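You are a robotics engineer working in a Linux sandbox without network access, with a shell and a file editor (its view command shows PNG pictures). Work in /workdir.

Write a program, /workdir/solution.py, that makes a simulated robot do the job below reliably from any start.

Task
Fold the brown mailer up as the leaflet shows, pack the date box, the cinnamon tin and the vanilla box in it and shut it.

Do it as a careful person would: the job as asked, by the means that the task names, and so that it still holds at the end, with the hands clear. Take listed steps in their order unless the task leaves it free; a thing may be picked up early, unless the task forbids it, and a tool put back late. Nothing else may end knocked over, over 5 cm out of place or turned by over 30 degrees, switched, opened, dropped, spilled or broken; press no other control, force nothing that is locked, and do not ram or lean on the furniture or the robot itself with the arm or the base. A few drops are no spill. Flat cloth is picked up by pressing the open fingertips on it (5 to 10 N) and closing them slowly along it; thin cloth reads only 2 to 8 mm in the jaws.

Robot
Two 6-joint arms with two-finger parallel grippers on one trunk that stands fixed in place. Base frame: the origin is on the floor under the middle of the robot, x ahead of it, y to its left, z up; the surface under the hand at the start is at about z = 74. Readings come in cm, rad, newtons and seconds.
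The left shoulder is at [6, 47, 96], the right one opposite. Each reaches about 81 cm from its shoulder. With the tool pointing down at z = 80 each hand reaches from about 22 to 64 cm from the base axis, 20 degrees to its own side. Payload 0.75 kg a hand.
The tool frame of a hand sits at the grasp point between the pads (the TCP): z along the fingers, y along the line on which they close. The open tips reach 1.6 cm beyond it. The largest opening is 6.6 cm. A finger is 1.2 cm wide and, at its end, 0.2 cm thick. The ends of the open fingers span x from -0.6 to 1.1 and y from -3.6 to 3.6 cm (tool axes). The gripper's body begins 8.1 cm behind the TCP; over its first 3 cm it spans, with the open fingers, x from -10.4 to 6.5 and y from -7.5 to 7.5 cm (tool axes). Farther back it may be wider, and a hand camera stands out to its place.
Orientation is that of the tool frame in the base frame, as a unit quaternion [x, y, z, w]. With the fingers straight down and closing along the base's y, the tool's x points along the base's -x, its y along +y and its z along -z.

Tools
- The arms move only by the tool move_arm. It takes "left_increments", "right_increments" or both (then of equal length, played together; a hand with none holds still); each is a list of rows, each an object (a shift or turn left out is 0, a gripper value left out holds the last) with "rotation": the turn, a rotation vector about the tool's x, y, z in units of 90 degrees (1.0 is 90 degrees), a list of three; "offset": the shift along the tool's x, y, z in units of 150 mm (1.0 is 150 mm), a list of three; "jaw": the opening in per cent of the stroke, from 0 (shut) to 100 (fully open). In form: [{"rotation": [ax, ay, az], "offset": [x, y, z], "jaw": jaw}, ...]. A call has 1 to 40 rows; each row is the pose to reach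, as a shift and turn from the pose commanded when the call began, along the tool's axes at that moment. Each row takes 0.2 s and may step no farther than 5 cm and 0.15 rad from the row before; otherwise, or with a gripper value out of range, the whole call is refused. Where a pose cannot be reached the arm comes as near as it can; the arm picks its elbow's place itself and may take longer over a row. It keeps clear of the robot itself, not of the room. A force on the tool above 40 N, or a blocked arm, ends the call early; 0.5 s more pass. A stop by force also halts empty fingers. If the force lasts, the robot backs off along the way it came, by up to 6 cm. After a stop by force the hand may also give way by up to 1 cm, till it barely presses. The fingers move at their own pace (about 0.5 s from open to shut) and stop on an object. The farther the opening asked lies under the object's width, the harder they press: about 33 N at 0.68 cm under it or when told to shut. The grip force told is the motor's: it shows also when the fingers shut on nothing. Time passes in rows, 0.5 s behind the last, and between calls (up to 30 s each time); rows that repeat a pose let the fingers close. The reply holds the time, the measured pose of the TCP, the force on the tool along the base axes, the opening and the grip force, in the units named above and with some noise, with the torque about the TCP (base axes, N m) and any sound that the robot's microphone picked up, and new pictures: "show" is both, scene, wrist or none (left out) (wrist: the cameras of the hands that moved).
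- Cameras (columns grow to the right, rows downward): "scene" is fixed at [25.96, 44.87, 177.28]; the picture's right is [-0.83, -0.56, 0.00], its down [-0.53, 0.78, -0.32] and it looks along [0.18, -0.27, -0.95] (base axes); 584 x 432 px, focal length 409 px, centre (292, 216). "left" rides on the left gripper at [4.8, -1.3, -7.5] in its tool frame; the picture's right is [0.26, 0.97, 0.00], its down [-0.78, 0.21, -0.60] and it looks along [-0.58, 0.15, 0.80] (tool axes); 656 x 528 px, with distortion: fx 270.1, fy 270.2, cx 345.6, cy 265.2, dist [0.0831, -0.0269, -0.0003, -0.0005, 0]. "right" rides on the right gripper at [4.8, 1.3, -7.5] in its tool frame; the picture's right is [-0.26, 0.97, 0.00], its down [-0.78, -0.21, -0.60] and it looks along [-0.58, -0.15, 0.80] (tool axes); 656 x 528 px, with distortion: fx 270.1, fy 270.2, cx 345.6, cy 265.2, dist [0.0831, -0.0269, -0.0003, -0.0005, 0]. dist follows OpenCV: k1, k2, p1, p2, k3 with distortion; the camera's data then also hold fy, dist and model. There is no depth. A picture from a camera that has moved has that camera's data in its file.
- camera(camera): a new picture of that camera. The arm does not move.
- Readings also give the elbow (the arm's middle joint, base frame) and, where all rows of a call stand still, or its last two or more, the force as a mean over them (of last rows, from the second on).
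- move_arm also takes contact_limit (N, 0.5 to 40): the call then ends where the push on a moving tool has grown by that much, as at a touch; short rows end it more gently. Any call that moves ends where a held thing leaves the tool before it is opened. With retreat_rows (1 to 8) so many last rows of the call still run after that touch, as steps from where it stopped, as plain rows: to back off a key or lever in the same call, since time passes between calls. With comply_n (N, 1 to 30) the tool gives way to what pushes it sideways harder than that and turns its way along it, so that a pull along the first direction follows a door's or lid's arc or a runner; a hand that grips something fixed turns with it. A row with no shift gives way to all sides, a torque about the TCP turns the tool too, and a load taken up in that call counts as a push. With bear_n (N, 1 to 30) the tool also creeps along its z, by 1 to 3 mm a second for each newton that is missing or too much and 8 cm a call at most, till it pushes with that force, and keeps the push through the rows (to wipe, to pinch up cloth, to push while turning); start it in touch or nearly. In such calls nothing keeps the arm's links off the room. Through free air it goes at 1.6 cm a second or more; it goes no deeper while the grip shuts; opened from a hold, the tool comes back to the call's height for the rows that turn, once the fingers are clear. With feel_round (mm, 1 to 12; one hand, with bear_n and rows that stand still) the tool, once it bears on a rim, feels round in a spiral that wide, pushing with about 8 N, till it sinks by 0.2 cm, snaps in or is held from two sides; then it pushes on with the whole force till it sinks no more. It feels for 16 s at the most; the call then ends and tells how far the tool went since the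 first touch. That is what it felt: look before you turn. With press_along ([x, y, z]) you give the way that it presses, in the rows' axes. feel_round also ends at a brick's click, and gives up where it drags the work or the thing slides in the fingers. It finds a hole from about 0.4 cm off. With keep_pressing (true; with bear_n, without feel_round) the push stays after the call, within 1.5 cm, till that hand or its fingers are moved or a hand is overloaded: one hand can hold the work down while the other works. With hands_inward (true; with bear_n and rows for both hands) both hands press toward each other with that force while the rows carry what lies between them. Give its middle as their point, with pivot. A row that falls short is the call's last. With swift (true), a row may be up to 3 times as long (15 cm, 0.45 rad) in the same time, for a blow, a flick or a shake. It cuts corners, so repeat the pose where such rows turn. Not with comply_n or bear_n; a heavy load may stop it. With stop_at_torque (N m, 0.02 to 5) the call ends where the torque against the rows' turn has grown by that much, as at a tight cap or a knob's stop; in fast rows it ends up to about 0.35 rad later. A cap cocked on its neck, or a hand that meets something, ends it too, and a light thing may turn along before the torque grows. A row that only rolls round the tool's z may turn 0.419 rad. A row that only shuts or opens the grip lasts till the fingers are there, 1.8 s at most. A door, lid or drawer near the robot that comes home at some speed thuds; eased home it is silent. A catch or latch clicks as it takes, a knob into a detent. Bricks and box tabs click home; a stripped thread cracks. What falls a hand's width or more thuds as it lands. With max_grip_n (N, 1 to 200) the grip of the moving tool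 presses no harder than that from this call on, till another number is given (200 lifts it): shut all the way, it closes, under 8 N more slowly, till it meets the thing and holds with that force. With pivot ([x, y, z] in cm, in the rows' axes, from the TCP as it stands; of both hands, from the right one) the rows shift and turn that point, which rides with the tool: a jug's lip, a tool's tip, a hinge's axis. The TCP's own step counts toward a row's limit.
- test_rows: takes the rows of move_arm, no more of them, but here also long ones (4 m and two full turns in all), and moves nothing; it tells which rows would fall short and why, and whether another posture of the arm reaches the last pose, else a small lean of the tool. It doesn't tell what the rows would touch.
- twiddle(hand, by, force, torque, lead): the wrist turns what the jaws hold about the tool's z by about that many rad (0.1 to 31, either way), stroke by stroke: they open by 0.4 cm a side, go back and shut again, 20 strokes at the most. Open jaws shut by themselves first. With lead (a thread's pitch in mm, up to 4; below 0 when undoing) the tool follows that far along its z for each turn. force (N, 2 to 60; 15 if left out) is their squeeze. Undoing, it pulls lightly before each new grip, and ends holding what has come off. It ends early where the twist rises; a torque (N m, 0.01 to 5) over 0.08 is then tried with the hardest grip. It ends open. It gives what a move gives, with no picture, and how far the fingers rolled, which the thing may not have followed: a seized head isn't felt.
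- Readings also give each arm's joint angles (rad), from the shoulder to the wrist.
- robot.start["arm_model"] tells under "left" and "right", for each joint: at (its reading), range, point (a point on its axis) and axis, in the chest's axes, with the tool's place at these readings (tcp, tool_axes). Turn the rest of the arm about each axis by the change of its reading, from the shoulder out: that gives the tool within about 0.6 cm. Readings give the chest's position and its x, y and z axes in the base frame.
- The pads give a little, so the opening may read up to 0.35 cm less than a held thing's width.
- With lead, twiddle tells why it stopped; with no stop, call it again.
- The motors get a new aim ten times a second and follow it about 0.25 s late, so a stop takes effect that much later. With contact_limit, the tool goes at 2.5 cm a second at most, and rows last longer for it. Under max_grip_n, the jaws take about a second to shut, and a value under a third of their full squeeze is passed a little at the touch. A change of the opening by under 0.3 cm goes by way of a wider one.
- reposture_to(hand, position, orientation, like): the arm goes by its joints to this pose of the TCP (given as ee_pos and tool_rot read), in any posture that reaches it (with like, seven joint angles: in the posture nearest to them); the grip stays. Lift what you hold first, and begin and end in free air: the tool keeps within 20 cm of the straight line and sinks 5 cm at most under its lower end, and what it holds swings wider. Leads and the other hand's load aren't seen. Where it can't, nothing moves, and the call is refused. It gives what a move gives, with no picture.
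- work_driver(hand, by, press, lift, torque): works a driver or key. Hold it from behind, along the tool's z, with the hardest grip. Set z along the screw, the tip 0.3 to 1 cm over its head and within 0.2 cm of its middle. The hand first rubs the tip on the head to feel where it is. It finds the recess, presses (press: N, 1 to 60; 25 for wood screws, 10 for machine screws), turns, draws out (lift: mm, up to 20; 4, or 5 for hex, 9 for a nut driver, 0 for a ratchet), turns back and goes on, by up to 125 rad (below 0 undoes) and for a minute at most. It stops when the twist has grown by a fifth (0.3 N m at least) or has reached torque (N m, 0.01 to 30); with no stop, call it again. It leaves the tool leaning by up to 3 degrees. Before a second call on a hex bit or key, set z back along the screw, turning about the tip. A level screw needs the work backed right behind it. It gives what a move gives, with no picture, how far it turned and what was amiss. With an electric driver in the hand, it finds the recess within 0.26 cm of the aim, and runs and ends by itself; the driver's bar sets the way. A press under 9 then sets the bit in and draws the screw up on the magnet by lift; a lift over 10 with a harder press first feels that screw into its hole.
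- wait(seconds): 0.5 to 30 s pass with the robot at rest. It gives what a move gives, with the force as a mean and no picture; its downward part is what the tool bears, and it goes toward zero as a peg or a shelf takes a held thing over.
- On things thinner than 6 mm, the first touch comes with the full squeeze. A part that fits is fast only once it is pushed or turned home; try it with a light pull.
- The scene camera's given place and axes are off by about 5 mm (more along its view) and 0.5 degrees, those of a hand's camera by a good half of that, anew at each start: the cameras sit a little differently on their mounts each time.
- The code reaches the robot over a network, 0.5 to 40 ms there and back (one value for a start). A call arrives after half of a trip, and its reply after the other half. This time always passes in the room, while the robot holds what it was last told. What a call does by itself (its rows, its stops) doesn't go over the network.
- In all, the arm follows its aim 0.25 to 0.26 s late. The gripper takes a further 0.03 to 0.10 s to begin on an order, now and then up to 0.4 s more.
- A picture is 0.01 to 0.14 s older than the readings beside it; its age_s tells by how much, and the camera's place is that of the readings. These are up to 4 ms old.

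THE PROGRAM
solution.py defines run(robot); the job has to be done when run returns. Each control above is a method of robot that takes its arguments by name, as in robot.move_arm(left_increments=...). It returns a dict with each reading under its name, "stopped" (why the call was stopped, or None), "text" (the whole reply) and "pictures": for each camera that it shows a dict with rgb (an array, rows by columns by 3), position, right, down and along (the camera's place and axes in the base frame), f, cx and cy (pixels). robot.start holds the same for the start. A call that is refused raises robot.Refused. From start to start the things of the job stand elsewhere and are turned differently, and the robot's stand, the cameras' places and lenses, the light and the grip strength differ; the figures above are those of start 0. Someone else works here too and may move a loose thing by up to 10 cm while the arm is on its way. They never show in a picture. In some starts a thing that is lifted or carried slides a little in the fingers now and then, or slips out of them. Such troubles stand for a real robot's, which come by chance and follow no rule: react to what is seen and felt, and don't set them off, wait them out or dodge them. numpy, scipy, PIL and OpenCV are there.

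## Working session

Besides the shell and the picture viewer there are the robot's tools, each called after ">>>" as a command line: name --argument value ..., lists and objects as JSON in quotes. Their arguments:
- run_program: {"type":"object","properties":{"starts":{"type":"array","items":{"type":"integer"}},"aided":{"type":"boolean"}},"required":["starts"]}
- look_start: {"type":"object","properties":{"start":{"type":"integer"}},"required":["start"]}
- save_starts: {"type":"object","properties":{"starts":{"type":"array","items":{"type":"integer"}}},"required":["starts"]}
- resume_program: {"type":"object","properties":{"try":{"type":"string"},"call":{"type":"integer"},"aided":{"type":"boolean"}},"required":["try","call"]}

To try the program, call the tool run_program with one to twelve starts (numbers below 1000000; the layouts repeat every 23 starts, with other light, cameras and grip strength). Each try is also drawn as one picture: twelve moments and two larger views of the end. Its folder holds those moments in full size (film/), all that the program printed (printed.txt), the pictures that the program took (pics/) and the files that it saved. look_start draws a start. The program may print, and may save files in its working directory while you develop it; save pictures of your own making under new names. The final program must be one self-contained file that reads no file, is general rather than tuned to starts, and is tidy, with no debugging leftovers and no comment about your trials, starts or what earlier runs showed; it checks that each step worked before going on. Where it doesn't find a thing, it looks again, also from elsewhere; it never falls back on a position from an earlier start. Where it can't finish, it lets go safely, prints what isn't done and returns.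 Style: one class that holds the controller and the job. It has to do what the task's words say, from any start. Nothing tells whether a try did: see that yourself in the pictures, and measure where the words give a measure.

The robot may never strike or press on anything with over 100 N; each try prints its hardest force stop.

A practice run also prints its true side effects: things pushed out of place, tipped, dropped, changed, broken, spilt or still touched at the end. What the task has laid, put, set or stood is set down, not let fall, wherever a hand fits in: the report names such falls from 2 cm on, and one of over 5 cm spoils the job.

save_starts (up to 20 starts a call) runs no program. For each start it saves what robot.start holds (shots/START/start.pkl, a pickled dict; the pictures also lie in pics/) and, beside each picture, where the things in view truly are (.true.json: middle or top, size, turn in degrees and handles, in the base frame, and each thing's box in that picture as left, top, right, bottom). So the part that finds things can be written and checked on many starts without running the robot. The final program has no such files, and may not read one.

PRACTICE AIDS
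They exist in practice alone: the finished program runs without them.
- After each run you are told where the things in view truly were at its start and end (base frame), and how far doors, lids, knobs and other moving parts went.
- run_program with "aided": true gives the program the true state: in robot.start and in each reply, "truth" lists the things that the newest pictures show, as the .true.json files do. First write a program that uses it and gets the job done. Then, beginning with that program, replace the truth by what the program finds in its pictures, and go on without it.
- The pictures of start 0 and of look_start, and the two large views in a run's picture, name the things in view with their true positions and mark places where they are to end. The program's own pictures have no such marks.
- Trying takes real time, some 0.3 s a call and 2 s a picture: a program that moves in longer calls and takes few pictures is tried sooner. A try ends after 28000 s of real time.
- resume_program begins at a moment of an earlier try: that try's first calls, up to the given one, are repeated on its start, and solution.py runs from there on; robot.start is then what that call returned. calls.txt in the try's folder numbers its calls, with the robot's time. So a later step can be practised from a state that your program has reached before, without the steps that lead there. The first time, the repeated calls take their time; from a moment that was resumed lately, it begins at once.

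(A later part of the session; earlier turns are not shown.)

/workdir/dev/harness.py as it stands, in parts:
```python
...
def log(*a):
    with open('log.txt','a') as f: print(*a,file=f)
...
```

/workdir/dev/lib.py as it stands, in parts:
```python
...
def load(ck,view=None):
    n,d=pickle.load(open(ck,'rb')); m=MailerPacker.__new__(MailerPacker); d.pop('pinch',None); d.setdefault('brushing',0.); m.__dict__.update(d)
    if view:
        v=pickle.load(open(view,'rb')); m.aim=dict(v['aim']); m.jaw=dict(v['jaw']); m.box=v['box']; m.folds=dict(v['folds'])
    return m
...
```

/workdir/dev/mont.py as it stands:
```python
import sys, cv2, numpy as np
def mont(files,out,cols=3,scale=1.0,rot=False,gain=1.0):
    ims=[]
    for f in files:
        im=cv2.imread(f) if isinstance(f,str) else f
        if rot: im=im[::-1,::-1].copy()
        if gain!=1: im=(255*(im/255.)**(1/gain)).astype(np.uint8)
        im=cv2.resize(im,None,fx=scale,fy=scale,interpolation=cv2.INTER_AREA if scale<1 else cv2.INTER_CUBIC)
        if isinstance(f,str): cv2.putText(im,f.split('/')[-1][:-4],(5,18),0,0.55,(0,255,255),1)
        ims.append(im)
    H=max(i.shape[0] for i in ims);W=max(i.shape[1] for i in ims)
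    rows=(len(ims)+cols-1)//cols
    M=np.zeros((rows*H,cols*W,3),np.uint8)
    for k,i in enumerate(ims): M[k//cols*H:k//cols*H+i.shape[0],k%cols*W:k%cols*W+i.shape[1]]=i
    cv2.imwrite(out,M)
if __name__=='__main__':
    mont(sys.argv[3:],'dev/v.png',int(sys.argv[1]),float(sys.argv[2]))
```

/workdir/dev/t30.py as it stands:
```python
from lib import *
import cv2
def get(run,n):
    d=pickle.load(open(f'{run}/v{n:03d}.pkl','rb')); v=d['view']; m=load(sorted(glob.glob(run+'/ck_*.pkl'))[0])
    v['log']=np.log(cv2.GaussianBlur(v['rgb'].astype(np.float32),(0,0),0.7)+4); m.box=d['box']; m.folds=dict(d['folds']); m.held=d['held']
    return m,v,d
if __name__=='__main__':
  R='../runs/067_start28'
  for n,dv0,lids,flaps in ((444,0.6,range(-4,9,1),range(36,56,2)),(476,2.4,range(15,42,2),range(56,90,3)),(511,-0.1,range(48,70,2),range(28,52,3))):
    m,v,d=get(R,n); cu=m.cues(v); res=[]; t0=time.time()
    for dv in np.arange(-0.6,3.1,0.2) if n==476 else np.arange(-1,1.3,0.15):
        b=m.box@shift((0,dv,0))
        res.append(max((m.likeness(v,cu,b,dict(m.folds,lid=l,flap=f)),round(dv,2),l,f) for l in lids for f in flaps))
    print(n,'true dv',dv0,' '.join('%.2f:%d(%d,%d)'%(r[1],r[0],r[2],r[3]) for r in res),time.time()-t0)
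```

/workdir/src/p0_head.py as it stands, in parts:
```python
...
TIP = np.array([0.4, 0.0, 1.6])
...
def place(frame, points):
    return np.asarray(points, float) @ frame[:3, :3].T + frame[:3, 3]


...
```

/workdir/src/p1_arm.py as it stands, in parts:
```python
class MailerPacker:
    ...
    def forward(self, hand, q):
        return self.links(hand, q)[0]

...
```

```bash
cd /workdir/dev; cat sl.py; cat ov.py; OMP_NUM_THREADS=1 python3 sl.py ../runs/083_start119 240 310 right | cut -c1-170; OMP_NUM_THREADS=1 python3 ov.py ../runs/083_start119 263,277,298,310
```

```text
# sl.py RUN from to [hand] [ck]
from lib import *
run=sys.argv[1]; a,b=int(sys.argv[2]),int(sys.argv[3]); hand=sys.argv[4] if len(sys.argv)>4 and sys.argv[4]!='-' else None
vs=sorted(glob.glob(run+'/v*.pkl')); v=pickle.load(open([x for x in vs if int(x[-7:-4])>=a][0] if len(sys.argv)<6 else run+'/v%03d.pkl'%int(sys.argv[5]),'rb'))
m=load(sorted(glob.glob(run+'/ck_*.pkl') or glob.glob('../runs/*_'+run.split('_')[-1]+'/ck_*.pkl'))[-1]); B=np.linalg.inv(on_table(*footing(v['box'])))
np.set_printoptions(precision=1)
for n,h,sent,q,w,way,push,aim,wd in pickle.load(open(run+'/log.pkl','rb')):
    if a<=n<=b and hand in (None,h):
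        T=B@m.forward(h,q+m.zero[h]); A=B@m.forward(h,aim+m.zero[h])
        print(n,h[0],'tip',place(T,TIP),'err',place(T,TIP)-place(A,TIP),'F',(B[:3,:3]@w[:3]).round(),'push',(B[:3,:3]@push).round(),'w',wd,'rot',np.degrees(Rotation.from_matrix(T[:3,:3]@A[:3,:3].T).as_rotvec()).round())
# ov.py RUN n,n,.. : picture crops with the true (green) and believed-after-fit (yellow) outlines
from lib import *
from t30 import get
NAMES={'front wall':'front','back wall':'back','lid':'lid','tuck flap':'flap',**{f'{d} {a}':f'{d} {b}' for d in HANDS for a,b in (('front ear','front ear'),('back ear','back ear'),('outer wall','outer'),('wall top','top'),('inner wall','inner'),('lid wing','wing'))}}
def truefolds(d): return {NAMES[k[13:]]:t['now'] for k,t in d['truth'].items() if k[13:] in NAMES and 'now' in t}
def draw(im,view,box,folds,c0,k,col):
    F=panel_frames(folds)
    for n,P in PANEL_CORNERS.items(): cv2.polylines(im,[np.int32(((project(view,place(box@F[n],P))-c0)+0.5)*k)],True,col,1)
def crop(view,box,k=3,r=75):
    c=project(view,place(box,(0,0,4))).astype(int); c0=np.clip(c-r,0,np.array(view['rgb'].shape[1::-1])-2*r)
    return cv2.resize(view['rgb'][c0[1]:c0[1]+2*r,c0[0]:c0[0]+2*r],None,fx=k,fy=k,interpolation=cv2.INTER_CUBIC),c0
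if __name__=='__main__':
    ims=[]
    for n in map(int,sys.argv[2].split(',')):
        m,v,d=get(sys.argv[1],n); m.locked=d['locked']; st=m.fit_mailer(v,*(d['ask'] or ()))
        a,c0=crop(v,st['box']); b=a.copy(); draw(b,v,st['box'],st,c0,3,(255,255,0)); c=a.copy(); draw(c,v,st['box'],{**st,**truefolds(d)},c0,3,(0,255,0)); ims.append(np.hstack([a,b,c]))
    cv2.imwrite('v.png',np.vstack(ims)[...,::-1])
240 r tip [-4.  -6.7  5.2] err [-0.  -0.1  0.2] F [-6.  0. -0.] push [0. 0. 0.] w 5.0 rot [-0.  0.  0.]
241 r tip [-3.9 -6.7  5.3] err [ 0.1 -0.   0.3] F [-1. -0.  2.] push [0. 0. 0.] w 0.19 rot [-0. -0. -0.]
242 r tip [-3.9 -6.2  5.2] err [ 0.1 -0.1  0.2] F [ 5. -0. 11.] push [  0.   0. -13.] w 0.25 rot [ 0. -0. -1.]
244 r tip [-6.1 -6.9  5.2] err [0.3 0.5 0.2] F [4. 1. 2.] push [0. 0. 0.] w 0.24 rot [ 0. -0. -0.]
245 r tip [-6.3 -7.   5.2] err [0.1 0.4 0.2] F [ 8.  1. 10.] push [  0.   0. -13.] w 0.24 rot [ 0. -0. -0.]
264 r tip [-6.6 -7.1  7.8] err [-0.1  0.3 -0.7] F [-1. -0. -3.] push [0. 0. 0.] w 0.21 rot [-0.  1.  0.]
271 r tip [-8.  -7.2  1.8] err [-1.5  0.2 -3.2] F [-1. -0.  4.] push [  0.   0. -15.] w 0.22 rot [ 0.  4. -0.]
296 r tip [-8.4 -7.2  0.9] err [-2.   0.2 -4.1] F [-0. -0.  1.] push [  0.   0. -13.] w 0.18 rot [ 1.  5. -1.]
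```

View /workdir/dev/v.png

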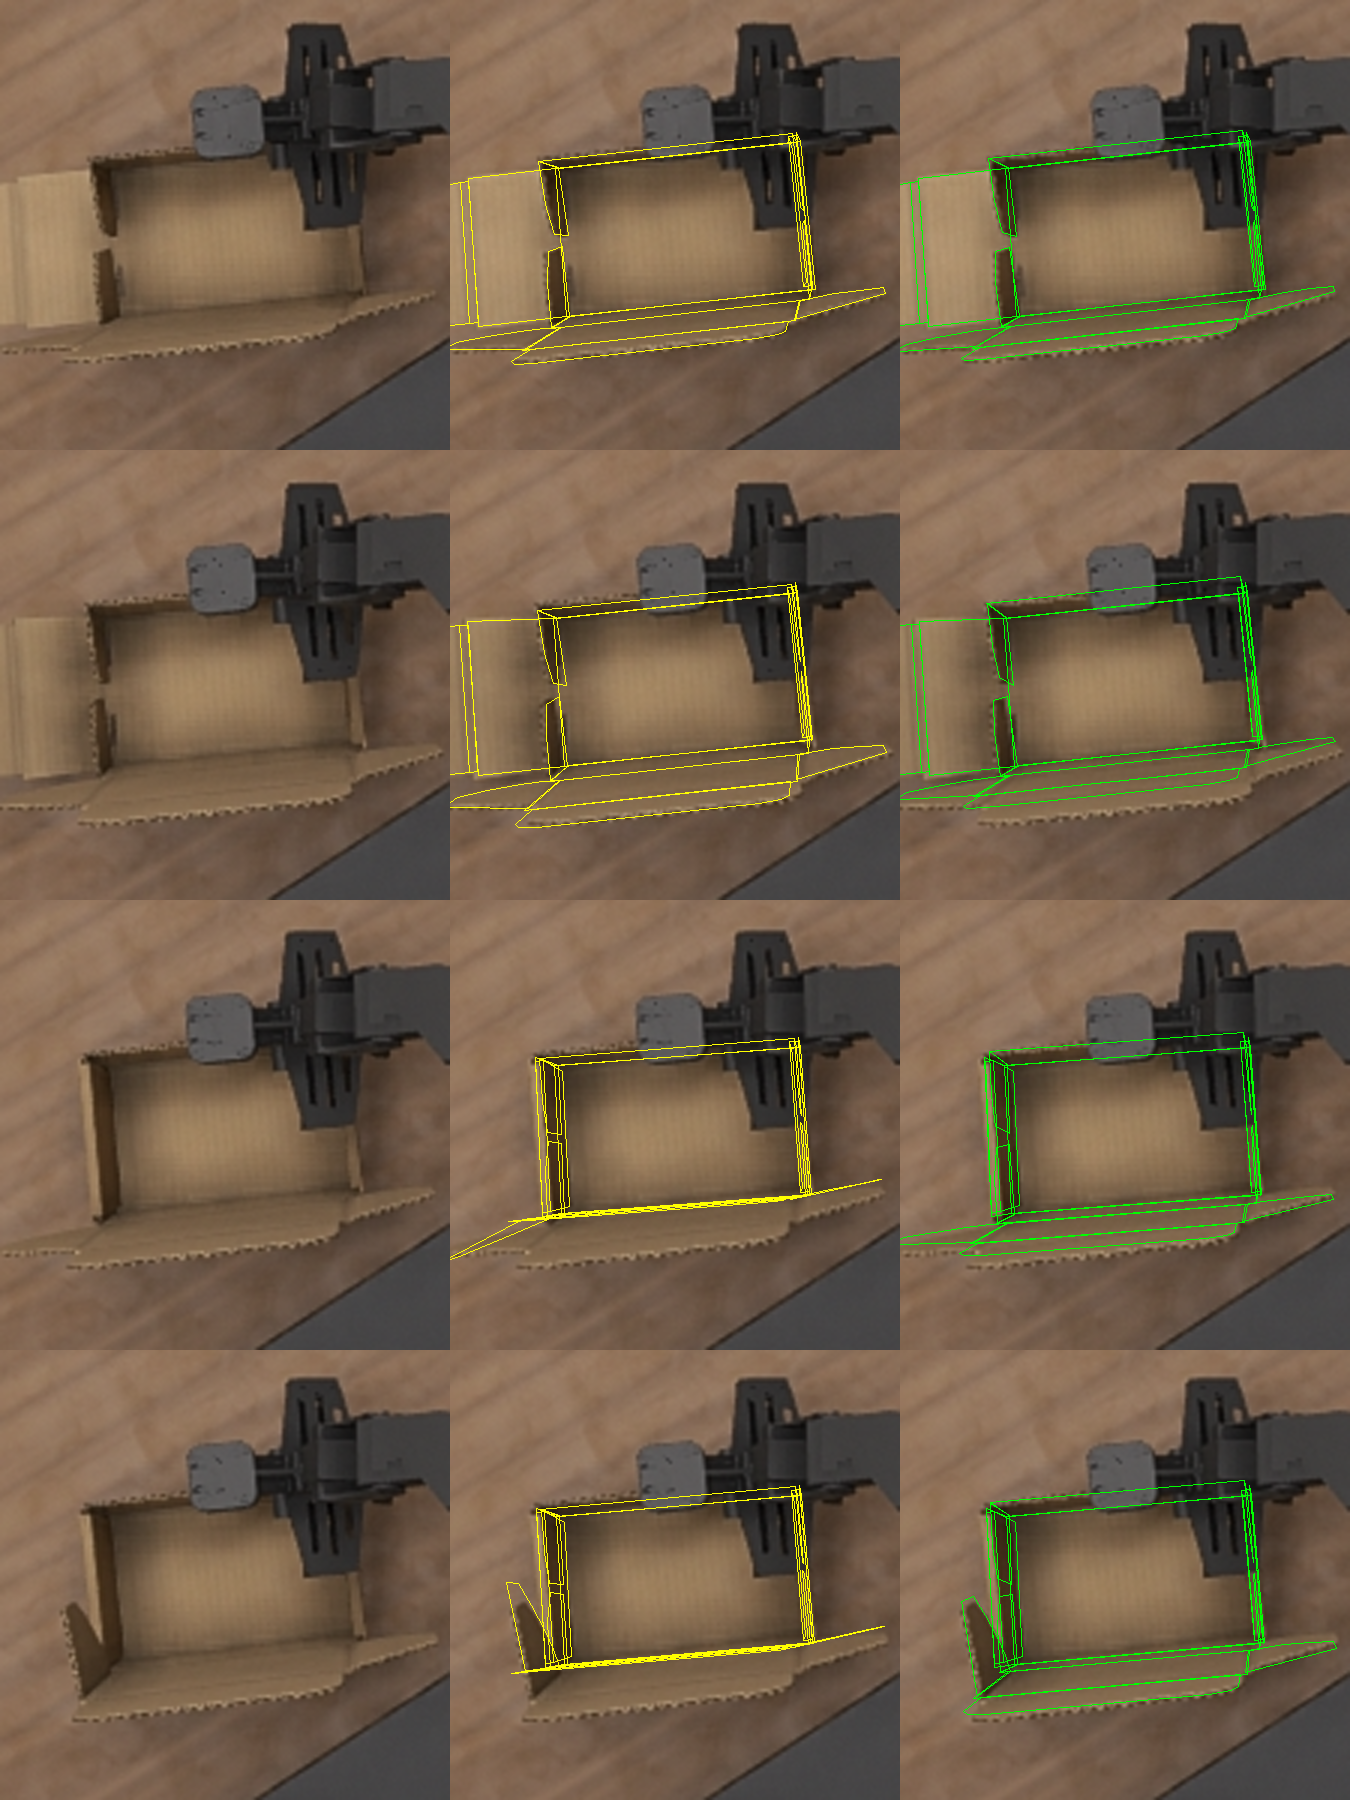

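```bash
cd /workdir/dev; cat > t55.py <<'E'
from lib import *
np.set_printoptions(precision=1)
for run in sorted(glob.glob('../runs/079_*')+glob.glob('../runs/083_*')):
    m=load(sorted(glob.glob(run+'/ck_s*.pkl'))[-1]); o=[]
    for n,h,sent,q,w,way,push,aim,wd in pickle.load(open(run+'/log.pkl','rb')):
        if push[2] in (-13,-15) and abs(push[0])<1e-6:
            e=place(m.forward(h,q+m.zero[h]),TIP)-place(m.forward(h,aim+m.zero[h]),TIP)
            o.append('%s%.1f/%.0f'%('*' if push[2]==-15 else '',e[2],w[2]))
    print(run[8:],' '.join(o))
E
OMP_NUM_THREADS=1 python3 t55.py
```

```text
079_start101 0.5/16 0.4/14 *0.4/23 0.2/12 *0.1/23 0.0/19 -0.2/16 -0.2/16
079_start81 0.5/17 0.5/15 *0.4/25 0.2/12 *0.2/22 0.2/18 -0.1/17 -0.1/16
079_start83 0.1/16 0.2/11 -0.0/12 -0.0/11 -0.1/11 -0.1/14
079_start84 0.1/15 0.1/17 *-0.1/21 0.1/10 *-0.1/22 0.0/16 -0.0/18 -0.1/17
079_start85 0.3/16 0.2/16 *0.2/20 0.3/11 *0.3/26 0.2/19 -0.1/15 -0.1/17
079_start86 0.4/16 0.4/12 *0.3/22 0.1/12 *0.0/21 -0.0/17 -0.0/17 -0.0/17
079_start87 0.6/17 0.4/16 *0.3/24 0.1/10 *0.0/22 0.0/17 -0.1/16 -0.1/18
079_start88 0.3/18 0.3/16 *0.2/21 0.1/10 *0.2/24 0.1/19 -0.0/18 -0.0/18
079_start89 0.6/17 0.7/18 *0.7/24 0.1/10 *0.0/24 -0.0/16 0.0/16 -0.0/17
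079_start90 0.5/14 0.3/18 *0.3/22 0.2/11 *-0.0/24 -0.0/17 -0.1/17 -0.1/17
079_start91 0.1/14 0.1/13 *0.1/21 0.1/15 *-0.3/22 -0.3/12 -0.3/5 0.1/16 *-0.1/21 -0.1/21 0.0/18 -0.0/18
079_start94 0.4/17 0.6/16 *0.5/23 *0.5/11 -0.0/10 *-0.1/20 -0.0/18 0.0/18 -0.0/17
083_start115 0.5/19 0.5/16 *0.4/22 0.2/12 *0.2/23 0.2/18 -0.2/17 -0.1/17
083_start116 0.2/15 0.2/12 *0.1/22 0.1/10 *0.0/23 0.1/16 0.1/17 0.0/18
083_start118 0.3/16 0.3/10 *0.3/23 0.1/11 *0.1/24 0.1/19 *0.1/23 0.0/18 -0.0/16 -0.0/18
083_start119 0.5/17 0.5/16 *0.4/23 0.2/11 0.2/10 *-3.2/4 -4.1/1 -3.7/1 -3.7/1 -3.7/-1 -3.7/-0
083_start120 0.1/14 0.1/16 *0.1/22 0.3/11 *0.0/22 *0.0/11 -0.0/11 -0.2/15 -0.2/17
083_start121 0.3/15 0.4/12 *0.3/24 *0.3/12 0.2/11 *0.1/24 -0.0/16 -0.0/18 -0.0/17
083_start122 0.3/15 0.2/16 *0.3/21 0.2/12 *0.1/23 0.1/17 -0.1/18 -0.1/18
083_start123 -0.1/15 -0.0/13 *0.0/22 -0.1/11 0.2/10 *0.2/24 0.1/16 0.1/18 0.0/18
083_start125 0.5/16 0.5/12 *0.5/23 0.2/13 *0.0/23 0.1/18 0.1/18 0.0/18
083_start126 0.5/17 0.5/12 *0.4/24 0.2/10 *0.0/23 -0.0/18 -0.0/18 0.0/16 0.0/18
083_start128 0.4/15 0.5/16 *0.5/22 0.1/10 *0.1/25 0.2/19 0.1/18 -0.0/19
083_start134 0.5/17 0.4/13 *0.3/22 0.2/11 *0.0/24 0.2/19 -0.1/17 -0.1/18
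```

```bash
cd /workdir/runs; for s in 118 120 121 123 126 128 134; do echo "--- $s"; grep -v "^==\|touch_down" 083_start$s/log.txt | grep -B3 -A3 "^!!" | cut -c1-185; done
```

```text
--- 118
   [286] fold_ear (35.1 18.0 63) moved [0. 0. 0.] [0. 0. 0.] back=85 Rfrontear=94 Rwing=1
   [288] raise_flap (35.7 18.4 63) moved [ 0.6 -0.6  0.2] [ 2. -3. -1.]   ERR [ 0.3 -0.2 -1.1] [-2. -1.  0.] 
   [299] raise_flap (34.7 18.0 63) moved [-0.2  0.3  0. ] [0. 0. 0.] back=86 Router=1
!! [299] t=555 the right wall locked: the right flap is not raised (lock_side>raise_flap)
   [303] recover (34.7 18.0 63) moved [0. 0. 0.] [0. 0. 0.] front=90 back=86 Lwing=8 Rfrontear=93 Rbackear=92 Router=1 Rwing=1
   [305] hold_front (34.7 18.0 63) moved [0. 0. 0.] [0. 0. 0.] 
   [307] raise_flap (35.3 17.9 63) moved [ 0.2 -0.7  0. ] [ 1. -1.  0.]   ERR [ 0.1 -0.1 -0.7] [-2. -1.  0.] 
--- 120
   [410] take vanilla box seen [0.2 0.4] r tip [ 11.5 -22.6  10.8] err [-0.1  0.2  0.1] F [-2.7 -2.3  0.2] w 5.39
   [413] gripped r tip [ 11.2 -22.6   2.1] err [-0.1 -0.  -0.1] F [0.4 0.6 2.8] w 2.83
   [415] STOPPED stopped (right hand): the held thing left the tool; the commanded pose is now the measured one
!! [415] t=777 the vanilla box packed: the right arm was stopped on its way (pack>set_down>travel>swing)
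   [424] recover (33.3 11.1 -4) moved [0.1 0.5 0. ] [0. 0. 0.] lid=2 Lwing=88 Rwing=87
   [431] take vanilla box seen [0.2 0.4] r tip [ 11.4 -23.   10.7] err [-0.2  0.2  0.1] F [-2.4 -1.9 -0.3] w 5.4
   [434] gripped r tip [ 11.1 -23.    2.1] err [-0.1  0.1 -0. ] F [1.1 0.6 6.4] w 2.85
--- 121
   [396] take vanilla box seen [0.3 0.2] r tip [  0.1 -28.1  10.7] err [-0.1  0.1  0.1] F [-0.6 -1.7  0.7] w 5.4
   [399] gripped r tip [ -0.1 -28.    2. ] err [-0.1 -0.  -0.1] F [0.  0.8 2.3] w 2.81
   [400] STOPPED stopped in row 7 (right hand): the held thing left the tool; the commanded pose is now the measured one
!! [400] t=739 the vanilla box packed: stopped in row 7 (right hand): the held thing left the tool; the commanded pose is now the (pack>take)
   [409] recover (32.8 10.7 -4) moved [0. 0. 0.] [0. 0. 0.] lid=-0 Lwing=91 Rwing=93
   [416] take vanilla box seen [0.4 0.1] r tip [  0.3 -28.1  10.8] err [0.  0.  0.1] F [-1.6 -2.2 -0.8] w 5.43
   [419] gripped r tip [  0.  -27.9   2.1] err [-0.  -0.1 -0. ] F [ 0.8 -0.1  0. ] w 0.0
!! [419] t=763 the vanilla box packed: the vanilla box is not in the hand (pack>take)
   [428] recover (32.8 10.7 -4) moved [0. 0. 0.] [0. 0. 0.] lid=-0 Lwing=90 Rwing=92
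   [435] take vanilla box seen [0.3 0.2] r tip [  8.6 -25.   10.8] err [-0.1  0.1  0.1] F [-2.3 -2.  -0.2] w 5.41
   [438] gripped r tip [  8.4 -24.9   1.9] err [-0.1 -0.  -0.2] F [0.9 0.7 6.6] w 2.79
--- 123
   [210] rolled: clicks 2 l tip [-10.2  -1.2   3.7] err [-0.1  0.3  0.1] F [1.3 4.2 0.1] w 0.84
   [217] observe_side (38.9 22.5 -92) moved [-0.2  0.   0. ] [0. 0. 0.] 
   [217] side scan [90, 65, 79] {'left inner wall': 99.4}
!! [217] t=377 the left wall locked: the left wall is not locked (lock_side>roll_side)
   [221] observe_side (38.9 22.5 -92) moved [0. 0. 0.] [0. 0. 0.]   ERR [0. 0. 0.] [0. 0. 0.] Linner 99 not 79
   [221] side scan [90, 65, 79] {'left inner wall': 99.4}
   [222] recover (38.9 22.5 -92) moved [0. 0. 0.] [0. 0. 0.] front=93 back=84 Lwing=12 Rbackear=-17  ERR [0. 0. 0.] [0. 0. 0.] Linner 99 not 79
--- 126
   [337] hold_front (34.5 17.8 64) moved [-0.1  0.1  0. ] [0. 0. 0.]   ERR [-0.3  0.   0. ] [0. 0. 0.] 
   [338] fold_wing (34.5 17.8 64) moved [0. 0. 0.] [0. 0. 1.] Lwing=6  ERR [-0.3  0.   0. ] [0. 0. 1.] 
   [349] fold_wing (34.5 18.8 64) moved [0.9 0.4 0. ] [0. 0. 0.] Lwing=73  ERR [0.6 0.4 0. ] [0. 0. 0.] 
!! [349] t=672 the left wing folded: the left wing is not folded in (fold_wing)
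   [357] recover (34.4 17.9 64) moved [-0.9 -0.3  0. ] [0. 0. 0.] lid=-2 Lwing=85 Rwing=102  ERR [-0.3  0.   0. ] [1. 0. 1.] 
   [363] begin (34.2 18.0 65) moved [0.1 0.2 0. ] [0. 0. 1.]   ERR [-0.2  0.3  0. ] [0. 0. 1.] 
   [367] hold_front (34.4 19.1 64) moved [1.1 0.5 0. ] [0. 0. 1.]   ERR [0.8 0.4 0. ] [0. 0. 1.] 
--
   [412] pack (32.6 11.6 -7) moved [0.  0.5 0. ] [0. 0. 0.] 
   [418] take cinnamon tin seen [0.  0.1] r tip [ 15.3 -27.1  10.8] err [-0.   0.   0.1] F [-1.3 -2.   0.3] w 6.6
   [421] gripped r tip [ 15.3 -27.2   2.1] err [ 0.1 -0.1 -0. ] F [-0.7 -0.8  3.3] w 0.0
!! [421] t=788 the cinnamon tin packed: the cinnamon tin is not in the hand (pack>take)
   [430] recover (32.4 10.6 -7) moved [ 0. -1.  0.] [0. 0. 0.] lid=-4 Lwing=90 Rwing=100
   [437] take cinnamon tin seen [-0.1  0.1] r tip [ 10.5 -24.   10.7] err [-0.   0.   0.1] F [-3.  -3.6  0.4] w 6.59
   [440] gripped r tip [ 10.2 -23.9   2.1] err [-0.3  0.2 -0. ] F [-1.1 -1.5  3.6] w 4.38
--- 128
   [132] creased 170 l tip [-10.4   1.7   2.8] err [0.1 0.2 0.6] F [ 1.8 -0.4 28.8] w 0.37
   [138] crease_back (39.7 26.8 -97) moved [-0.5 -1.1  0.4] [ 0. -2. -7.] back=93  ERR [-0.2 -0.1 -0.4] [0. 2. 0.] Lbackear -7 not -12 Lwing 5 not 0
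   [147] crease_back (35.5 23.3 -101) moved [-0.3  0.   0. ] [ 0.  0. -1.] back=93 Lbackear=-19 Lwing=2 Rbackear=-42
!! [162] t=232 the left wall locked: the left arm has no clear way (lock_side>raise_front>rock_back>fetch>park>approach>travel)
   [172] recover (35.2 23.8 -98) moved [ 0.2 -0.3  0. ] [ 0.  0. -4.] back=91 Lbackear=-19 Lwing=6 Rbackear=-42
   [178] begin (35.1 23.7 -98) moved [ 0.1 -0.1  0. ] [0. 0. 0.] 
   [182] rock_back (35.3 23.5 -95) moved [0.3 0.2 0.2] [ 0. -1.  2.] 
--- 134
   [448] lid scan (33.5 11.3 3) lid=-4 flap=87 {'lid': 1.2, 'flap': None} 
   [452] begin (33.5 11.3 3) moved [0. 0. 0.] [0. 0. 0.]   ERR [ 0.6 -0.8  0. ] [0. 0. 8.] lid 1 not -4 flap 46 not 87
   [458] begin (33.2 11.1 -2) moved [-0.4 -0.2  0. ] [ 0.  0. -5.]   ERR [0.1 0.2 0. ] [ 0.  0. -1.] flap 45 not 87
!! [458] t=835 the lid shut: the mailer has been moved (shut_lid>tuck_flap>begin>confirm)
   [468] recover (32.6 11.3 -5) moved [-1.   0.1  0. ] [ 0.  0. -8.] lid=3 flap=86 Lwing=91 Rwing=85
   [469] observe_lid (32.6 11.3 -6) moved [0.1 0.  0. ] [ 0.  0. -1.] lid=3 flap=80
   [469] lid scan (32.7 11.5 -6) lid=4 flap=58 {'lid': None, 'flap': None} 
   [474] begin (32.6 11.5 -6) moved [-0.1  0.   0. ] [0. 0. 1.]   ERR [-0.3  0.8  0. ] [ 0.  0. -5.] flap 45 not 58 Lwing 84 not 91 Rwing 90 not 85
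   [480] begin (32.9 10.6 -2) moved [ 0.4 -0.9  0. ] [0. 0. 4.]   ERR [0.  0.2 0. ] [ 0.  0. -1.] lid 4 not 12 flap 45 not 58 Lwing 84 not 91 Rwing 89 not 85
!! [480] t=876 the lid shut: the mailer has been moved (shut_lid>tuck_flap>begin>confirm)
   [490] recover (33.1 10.3 -3) moved [ 0.6 -1.2  0. ] [0. 0. 3.] lid=2 flap=44 Lwing=88 Rwing=85
   [491] observe_lid (33.1 10.2 -3) moved [ 0.  -0.1  0. ] [0. 0. 0.] lid=2 flap=44
   [491] lid scan (33.1 10.2 -3) lid=2 flap=42 {'lid': None, 'flap': None} 
```

```bash
cd /workdir; ls; wc -l src/*.py; diff -r src src_ctx18b && echo same
```

```text
dev
pics
runs
shots
solution.py
src
src_ctx10a
src_ctx11a
src_ctx12a
src_ctx13a
src_ctx14a
src_ctx16a
src_ctx17a
src_ctx17b
src_ctx18a
src_ctx18b
src_ctx2
src_ctx9a
start0
   276 src/p0_head.py
   197 src/p1_arm.py
   150 src/p2_see.py
   209 src/p3_way.py
   228 src/p4_track.py
   171 src/p5_fold.py
   199 src/p6_work.py
   671 src/p7_job.py
     4 src/p9_run.py
  2105 total
same
```

```bash
cd /workdir; sed -n 1,420p src/p7_job.py
```

```text
    # --------------------------------------------------------------------------- taking hold, letting go

    def begin(self, hand, plans, margin=0.8, things=None):
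        """Goes to the start of the first plan that the arm can follow, and returns its further steps."""
        for plan in self.vetted(hand, plans, things, margin):
            self.move(hand, jaw=plan["steps"][0][1])
            self.travel(hand, plan["chain"][0])
            self.confirm()
            return plan["steps"][1:]
        raise RuntimeError(f"the {hand} hand cannot get to its work")

    def confirm(self):
        """Makes sure that a mailer which no hand holds still stands where it was seen."""
        if not self.held:
            seen = self.fit_mailer(self.look("scene"))["box"]
            require(apart(seen, self.box) < 1.1, "the mailer has been moved")

    def grip(self, hand, name):
        """Checks that a panel is between the shut fingers."""
        self.held[hand] = name
        require(self.reply[f"{hand}_width"] > 0.08, f"the {name} is not in the {hand} hand")

    def pinch(self, hand, name, plans, margin=0.8, things=None):
        """Pinches a panel by the first plan that the arm can follow, and returns the plan's further steps."""
        steps = self.begin(hand, plans, margin, things)
        self.follow(hand, steps[:2], step=1.5)
        self.follow(hand, steps[2:3], hold=4)
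        self.grip(hand, name)
        return steps[3:]

    def withdraw(self, hand):
        """Draws the fingers straight back, or up where the arm cannot go so far."""
        for back, rise in ((7, 0), (6, 2), (5, 0), (4, 4), (2, 6), (0, 6)):
            goal = shift(rise * UP) @ self.aimed(hand) @ shift((0, 0, -back))
            if self.leeway(self.track(hand, self.aim[hand], [goal], 1.5)[1:]) > -0.03:
                self.move(hand, goal, step=1.5)
                return

    def let_go(self, hand, opening=4):
        """Opens a pinch, draws the fingers off and takes the hand aside."""
        self.move(hand)
        self.move(hand, jaw=opening, hold=1)
        self.held.pop(hand, None)
        self.withdraw(hand)
        self.park(hand)

    def sites(self, station, folds, usable):
        """Places at a station or beside it where the mailer has room and is usable, the nearest first. Those where
        it may also slip a little come before the others."""
        def fits(spot, room):
            with self.imagining(dict(folds, box=on_table(*spot[:2], np.radians(spot[2])))):
                return self.card_gap({}) > room and usable()

        for (room, slips), aside in itertools.product(((2.0, SLIPS), (1.3, SLIPS[:1])), ASIDE):
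            x, y, heading = spot = np.add(station, aside)
            if all(fits(spot + slip, room) for slip in slips):
                yield on_table(x, y, np.radians(heading))

    def routes(self, station, folds={}, usable=lambda: True):
        """Clear ways for the mailer to slide to a station while creases go to these angles."""
        start, least = footing(self.box), min(self.card_gap({}) - 0.2, 1.0)
        for site in itertools.islice(self.sites(station, folds, usable), 12):
            way = footing(site) - start
            way[2] = (way[2] + np.pi) % (2 * np.pi) - np.pi
            for spin, bow in itertools.product((way[2], way[2] - np.sign(way[2]) * 2 * np.pi), BOWS):
                count = int(max(np.linalg.norm(way[:2]) / 3, abs(spin) / 0.15, 7 * bool(folds))) + 1
                states = []
                for part in np.arange(1, count + 1) / count:
                    spot = start + part * np.r_[way[:2], spin] + abs(np.sin(np.pi * part)) ** 0.6 * np.r_[bow, 0]
                    angles = {name: (1 - part) * self.folds[name] + part * angle for name, angle in folds.items()}
                    states.append(dict(angles, box=on_table(*spot)))
                if abs(spin) < 4 and all(self.card_gap(state) > least for state in states):
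                    yield states

    def carry(self, hand, station, **terms):
        """Slides the mailer to a station by the panel that a hand holds."""
        name = self.held[hand]
        plans = ({"steps": self.holding_steps(hand, name, states), "from": self.aim[hand], "avoid": [],
                  "touch": [name, "floor", "lid", "flap"]} for states in self.routes(station, **terms))
        plan = next(self.vetted(hand, plans, margin=0.3), None)
        require(plan, "the mailer has no clear way")
        self.follow(hand, plan["steps"], step=1.5, hold=1)
        self.grip(hand, name)
        self.stands[station] = self.box

    def stands_at(self, station, within=2.0):
        """Whether the mailer still stands where it was brought for a station."""
        return station in self.stands and apart(self.box, self.stands[station]) < within

    def fetch(self, station, plan_work):
        """Drags the mailer toward a station until there is a plan for some work on it, and returns that plan."""
        for _ in range(4):
            work = plan_work()
            if work:
                return work
            routes = itertools.islice(self.routes(station, usable=plan_work), 3)
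            plan = next(self.vetted("left", (plan for states in routes for plan in self.drag_plans(states))), None)
            require(plan, "the mailer cannot be dragged")
            self.touch_down("left", plan, 10)
            self.follow("left", pushing(plan["steps"][3:], self.push["left"]), step=0.8, hold=2)
            self.lift_off("left")
            self.park("left")
            self.observe()
        raise RuntimeError("the mailer is out of reach")

    def hold_front(self, hand):
        """Pinches the front wall and holds it upright, with the mailer pressed on the table."""
        along, headings = ((-4, 0), (60, 50, 70)) if hand == "right" else ((0, 3), (90, 110, 70))
        if hand not in self.held:
            self.pinch(hand, "front", self.pinch_plans("front", [(u, -11) for u in along], headings))
        self.follow(hand, self.holding_steps(hand, "front", [{"front": 90.5, "push": -13 * UP}]), step=0.5, hold=1)
        self.observe()

    def hold_wall(self):
        """Has the left hand take the finished left wall. If it cannot, the right hand first turns the mailer."""
        def reachable():
            return self.feasible("left", self.wall_plans("left"), 0)

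        if not reachable():
            self.hold_front("right")
            self.carry("right", FIRST_SIDE, usable=reachable)
            self.hold_front("right")
        self.pinch("left", "left outer", self.wall_plans("left"), -0.5)

    def bring_to(self, station, within=2.0):
        """Has the left hand take a mailer with a finished side to a station, unless it stands there."""
        if not self.stands_at(station, within):
            if "right" in self.locked:
                self.hold_front("left")
            else:
                self.hold_wall()
            if "right" in self.held:
                self.let_go("right")
            self.carry("left", station)
            self.let_go("left")
            self.observe(*itertools.filterfalse(self.fixed, ("front", "back", "right front ear", "right back ear")))

    # ------------------------------------------------------------------------- the back and front walls

    def creasing_states(self):
        """The states through which the back wall is raised and creased, if the mailer has a clear way."""
        with self.imagining({EAR: 45}):
            route = next(self.routes(CREASING, {"back": 90, EAR: 0}), None)
        return route and route + [dict(route[-1], **self.creased(angle)) for angle in (120, 150, CREASE)]

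    def plan_lifting(self):
        """Plans for holding the blank down and for ploughing its ear up, if all that follows is within reach."""
        states = self.creasing_states()
        scooping = states and self.scoop_plan(states)
        return scooping and (self.plan_ear(scooping) if self.lies_flat("back") else (None, None))

    def scoop_ear(self):
        """Gets the left back ear off the table and between the left fingers."""
        holding, plough = self.fetch(LIFTING if self.lies_flat("back") else ROCKING, self.plan_lifting)
        if holding:
            self.touch_down("right", holding, 26)
            self.held["right"] = "floor"
            self.observe()
            for _ in range(3):
                if self.folds[EAR] < RAISED_EAR:
                    self.folds[EAR] = max(self.folds[EAR], self.plough("left", plough, 18))
                    self.note("left", "ploughed %.0f" % self.folds[EAR])
            self.observe()
        steps = self.begin("left", self.ear_plans(self.creasing_states() or ()), 0.5, self.clutter)
        self.follow("left", steps[:1], step=1.5)
        self.follow("left", steps[1:4], step=0.8)
        self.follow("left", steps[4:], step=0.7, hold=2)
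        if holding:
            self.lift_off("right")
            del self.held["right"]
            self.park("right")
        if self.reply["left_width"] < 0.08:
            self.folds[EAR] = 0
        self.grip("left", EAR)

    def ear_pinch(self, spot, headings):
        """A plan for pinching the left ear of a back wall that stands."""
        return self.feasible("left", self.pinch_plans(EAR, [spot], headings, rolls=[-90]), 0.3)

    def crease_back(self):
        """Folds the back wall nearly on to the floor, so that it springs back to upright."""
        if self.folds["back"] > LEANING:
            return
        if self.folds["back"] < 55:
            self.scoop_ear()
        else:
            self.pinch("left", EAR, [self.fetch(ROCKING, lambda: self.ear_pinch((-12.1, 11.1), (-33, -40)))], 0.3)
        self.carry("left", CREASING, folds={"back": 90, EAR: min(self.folds[EAR] + 12, 0)})
        self.observe("back", tilts=HANGING)
        flat = on_table(*footing(self.box))
        states = [dict(self.creased(angle), box=flat) for angle in (*range(90, 151, 10), 158, 164, 170, CREASE)]
        for state in states:
            force = np.interp(state["back"], (90, CREASE), (5, 15))
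            state["push"] = force * (self.panel("back", state)[:3, 2] if state["back"] > 125 else -UP)
            state[EAR] = np.interp(state["back"], (100, 150), (self.folds[EAR], -55))
        steps = self.holding_steps("left", EAR, states)
        self.follow("left", steps[:1], step=0.8)
        ramp = self.begin("right", self.ramp_plans())
        self.move("right", ramp[0][0], step=1.5, hold=1)
        self.follow("left", steps[1:8], step=0.8)
        for step in steps[8:]:
            if self.felt("left")[2] < 27:
                self.follow("left", [step], step=0.8, hold=1)
        self.bear("left", 33)
        self.note("left", "creased %.0f" % self.folds["back"])
        self.robot.wait(seconds=14)
        self.follow("left", pushing(steps[7::-1], -3 * UP), step=1, hold=1)
        self.withdraw("right")
        self.park("right")
        self.grip("left", EAR)
        self.folds["right back ear"] = -40
        self.observe("back", tilts=HANGING)
        self.carry("left", ROCKING, folds={EAR: -7}, usable=self.plan_rocking)
        self.let_go("left")
        self.folds[EAR] = -14
        self.observe("back", EAR, "right back ear", "left wing")
        require(self.folds["back"] > LEANING, "the back wall is not up")

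    def plan_rocking(self):
        """A plan for pinching the ear clear of the wing, if the right hand could get at the front wall once the
        mailer is rocked back by it. The mailer swings round a little as it rises."""
        swung = self.box @ turn(UP, 7, (-12, 6.15, 0))
        with self.imagining({"box": rocked(swung, 44), "back": 74, "right back ear": -15}):
            fit = self.card_gap({}) > 0 and self.feasible("right", self.front_plans(), 0.6)
        return fit and self.ear_pinch((-12.2, 10.3), (-25, -20, -30))

    def rock_back(self):
        """Takes the mailer by its ear, in a grip that keeps clear of the wing, and rocks it back so that its front
        rises. The ear is turned in first, or it would catch behind the side flap."""
        if self.folds["back"] < 60:
            self.crease_back()
        self.pinch("left", EAR, [self.fetch(ROCKING, self.plan_rocking)], 0.3)
        planned = self.box
        self.follow("left", self.holding_steps("left", EAR, [{EAR: 9}]), step=0.5, hold=1)
        self.observe(tilts=HANGING)
        flat = on_table(*footing(self.box))
        states = [{"box": rocked(flat, angle), EAR: np.interp(angle, (0, 55), (9, 33))}
                  for angle in np.linspace(0, self.folds["back"] - 26, 7)[1:]]
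        self.follow("left", self.holding_steps("left", EAR, states), step=1.5, hold=1)
        self.assume({"box": rocked(flat, 49), "back": 75, "right back ear": -15})
        self.observe("back", tilts=ROCKED)
        require(self.box[2, 1] < -0.45, "the mailer's front does not rise")
        if not self.feasible("right", self.front_plans(), 0.4):
            self.swing_back(planned)

    def swing_back(self, planned):
        """Slides a rocked mailer that has swung round toward its planned place, till the right hand can get at it."""
        goal = planned @ np.linalg.inv(self.settled()) @ self.box
        states = [{"box": box} for box in between(self.box, goal, 0.8, 0.05)]
        for count, state in enumerate(states, 1):
            with self.imagining(state):
                if self.feasible("right", self.front_plans(), 0.8):
                    break
        plan = {"steps": self.holding_steps("left", EAR, states[:count + 1]), "from": self.aim["left"], "avoid": [],
                "touch": [EAR]}
        require(self.feasible("left", [plan], 0), "the mailer has swung out of reach")
        self.follow("left", plan["steps"], step=1, hold=1)
        self.observe("back", tilts=ROCKED)

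    def settled(self):
        """Where a mailer that is rocked back would come to lie."""
        return on_table(*place(self.box, (0, 6.15, 0))[:2], footing(self.box)[2]) @ shift((0, -6.15, 0))

    def settling(self, front):
        """The states through which a mailer that is rocked back comes to lie flat, with its front wall at an angle."""
        flat = self.settled()
        boxes = between(self.box, flat, 99, max(np.arccos(min(self.box[2, 2], 1)), 0.01) / 5.99) + [flat] * 5
        angles = np.linspace(self.folds["front"], front, 7)[1:]
        return [{"front": angle, "box": box} for angle, box in zip(angles, boxes)]

    def front_plans(self):
        """Ways to pinch the front wall by its right end, and to stand it up on a mailer that lies flat."""
        return self.pinch_plans("front", [(8.2, -10.9)], (135, 125, 145), self.settling(91), STROKE)

    def raise_front(self):
        """Has the right hand stand the front wall up and hold it."""
        def reachable():
            return self.feasible("right", self.front_plans(), 0.4)

        if self.folds["front"] < 30 or abs(self.folds[EAR]) < 30 and not reachable():
            self.rock_back()
        else:
            self.fetch(ROCKING, reachable)
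        steps = self.pinch("right", "front", self.front_plans(), 0.4, self.clutter)
        if "left" in self.held:
            self.let_go("left")
            self.folds[EAR] = 5
        self.follow("right", steps, step=1.5, hold=1)
        self.observe("back", EAR, "right back ear")

    # ------------------------------------------------------------------------------------ the side walls

    def fold_ear(self, side, wall):
        """Creases an ear so far that it springs back to a right angle."""
        ear = f"{side} {wall} ear"
        steps = self.begin("left", self.ear_push_plans(side, wall), -0.4)
        self.follow("left", steps, step=1.2, hold=1)
        self.robot.wait(seconds=12)
        self.follow("left", pushing(steps[-2:3:-1], np.zeros(3)), step=1.5)
        self.withdraw("left")
        self.park("left")
        self.folds[ear] = 90
        self.observe("back", ear, f"{side} wing")
        require(self.folds[ear] > 75, f"the {ear} is not in")

    def raise_flap(self, side):
        """Has the right hand lift the mailer, slips a left finger under a side's flap and creases it upward."""
        outer, resting, holding = f"{side} outer", {"box": self.box, "front": self.folds["front"]}, self.aimed("right")
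        self.move("right", shift(3.5 * UP) @ holding, step=1, hold=1)
        self.assume({"box": rocked(self.box, 11), "front": self.folds["front"] - 8})
        self.observe(tilts=ROCKED)
        steps = self.begin("left", self.flap_plans(side, resting), 0)
        self.follow("left", steps[:1], step=1.5)
        self.follow("left", steps[1:4], step=0.8, hold=1)
        self.move("right", holding, push=-15 * UP, step=1, hold=1)
        self.assume(resting)
        self.follow("left", steps[4:], step=1, hold=1)
        self.robot.wait(seconds=6)
        self.follow("left", steps[-2:4:-1], step=1.5)
        self.withdraw("left")
        self.park("left")
        self.folds[outer] = 42
        self.observe(outer, "back")
        require(self.folds[outer] > 25, f"the {side} flap is not raised")

    def heard(self, sound):
        """How often the microphone picked a sound up during the last move."""
        return sum(line.count(sound) for line in self.reply["text"].splitlines() if line.startswith("heard"))

    def roll_side(self, side):
        """Rolls a side's inner wall over the ears and works its tabs into their slots."""
        creases = side_creases(side)
        if self.folds[creases[0]] < 80:
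            steps = self.begin("left", self.roll_plans(side), -0.5)
            self.follow("left", steps[:6], step=1.2)
            self.follow("left", steps[6:13], step=0.8, hold=1)
        else:
            self.follow("left", self.begin("left", self.wall_plans(side), -0.5)[:1])
        straddling = functools.partial(self.straddling, side, self.aimed("left"))
        self.drive({"left": [(straddling(3.4, 3), np.zeros(3), 3), (straddling(3.5, 2), np.zeros(3), 2)]}, 0.45)
        clicks = self.heard("click")
        self.move("left", straddling(3.6, 1.5), jaw=0, step=0.4, hold=3)
        for lean, jaw in ((4, 0), (-6, 0), (-12, 0), (-17, 0), (-12, 2.2), (-2, 1.7), (-2, 0), (-14, 0)):
            clicks += self.heard("click")
            if clicks < 2:
                self.move("left", straddling(3.6, 0.9, lean), jaw=jaw, step=0.4, hold=2)
            else:
                break
        self.move("left", straddling(3.6, 0.8), jaw=0, step=0.4, hold=1)
        self.note("left", f"rolled: clicks {clicks}")
        self.assume(dict(zip(creases, (90, 80, 100))))
        self.let_go("left")
        self.robot.wait(seconds=6)
        self.observe_side(side)
        require(self.folds[creases[1]] + self.folds[creases[2]] > 165, f"the {side} wall is not locked")
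        self.assume({**dict(zip(creases, (90, 80, 100))), f"{side} front ear": 90, f"{side} back ear": 90})
        self.locked.append(side)
        self.assume({wall: 90 for wall in ("front", "back") if self.fixed(wall)})

    def right_back(self):
        """Pushes the back wall up till its ear lies low enough for the inner wall to come down over it. It is left
        a little short of upright, or the wing would be in the rising side's way."""
        for frame, *_ in self.begin("left", self.righting_plans(), -0.4):
            if self.folds["back"] < UPRIGHT - 0.7:
                self.move("left", frame, step=0.8, hold=1)
                self.observe("back")
        self.withdraw("left")
        self.park("left")
        self.observe("back")
        require(self.folds["back"] > UPRIGHT - 4, "the back wall is not upright")

    def can_lock(self, side):
        """Whether the left hand can get at all that is left to do on a side, where the mailer stands."""
        with self.imagining({}):
            for wall in ("back", "front"):
                ear = f"{side} {wall} ear"
                if self.folds[ear] < 75 and not self.feasible("left", self.ear_push_plans(side, wall), 0):
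                    return False
                self.assume({ear: 90})
            if self.folds[f"{side} outer"] < 25:
                plans = self.flap_plans(side, {"box": self.box, "front": 90})
                with self.imagining({"box": rocked(self.box, 11), "front": 82}):
                    if not self.feasible("left", plans, 0.3):
                        return False
                self.assume({f"{side} outer": 42})
            return (self.feasible("left", self.roll_plans(side), -0.5)
                    and (side == "right" or self.feasible("left", self.righting_plans(), 0)))

    def lock_side(self, side):
        """Makes a side wall, while the right hand holds the front wall upright."""
        if side == "right":
            self.bring_to(SECOND_SIDE)
        elif "right" not in self.held:
            self.raise_front()
        self.hold_front("right")
        station = FIRST_SIDE if side == "left" else SECOND_SIDE
        if not (self.stands_at(station) and self.can_lock(side)):
            self.carry("right", station, usable=lambda: self.can_lock(side))
            self.hold_front("right")
        for wall in ("back", "front"):
            if self.folds[f"{side} {wall} ear"] < 75:
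                self.fold_ear(side, wall)
        if self.folds[f"{side} outer"] < 25:
            self.raise_flap(side)
        if side == "left" and self.folds["back"] < UPRIGHT - 2:
            self.right_back()
        self.roll_side(side)

    # -------------------------------------------------------------------------------------- the wings

    def fold_wing(self, side):
        """Creases a wing so far that it springs back to a right angle, while the other hand holds the mailer."""
        hand, wing, inward, toward = OTHER[side], f"{side} wing", 90 + 90 * SIDE[side], -SIDE[side]
        self.bring_to(SECOND_SIDE)
        self.hold_front(side)
        self.observe(wing)
        states = [{wing: angle, "lid": lid} for angle, lid in zip(np.linspace(self.folds[wing], 148, 9),
                                                                 (0, 10, 14, 14, 14, 12, 8, 4, 0))]
        facings = [((inward - 10 * toward, 65, roll), (inward + 30 * toward, 65, roll)) for roll in (0, 180, 90, -90)]
```

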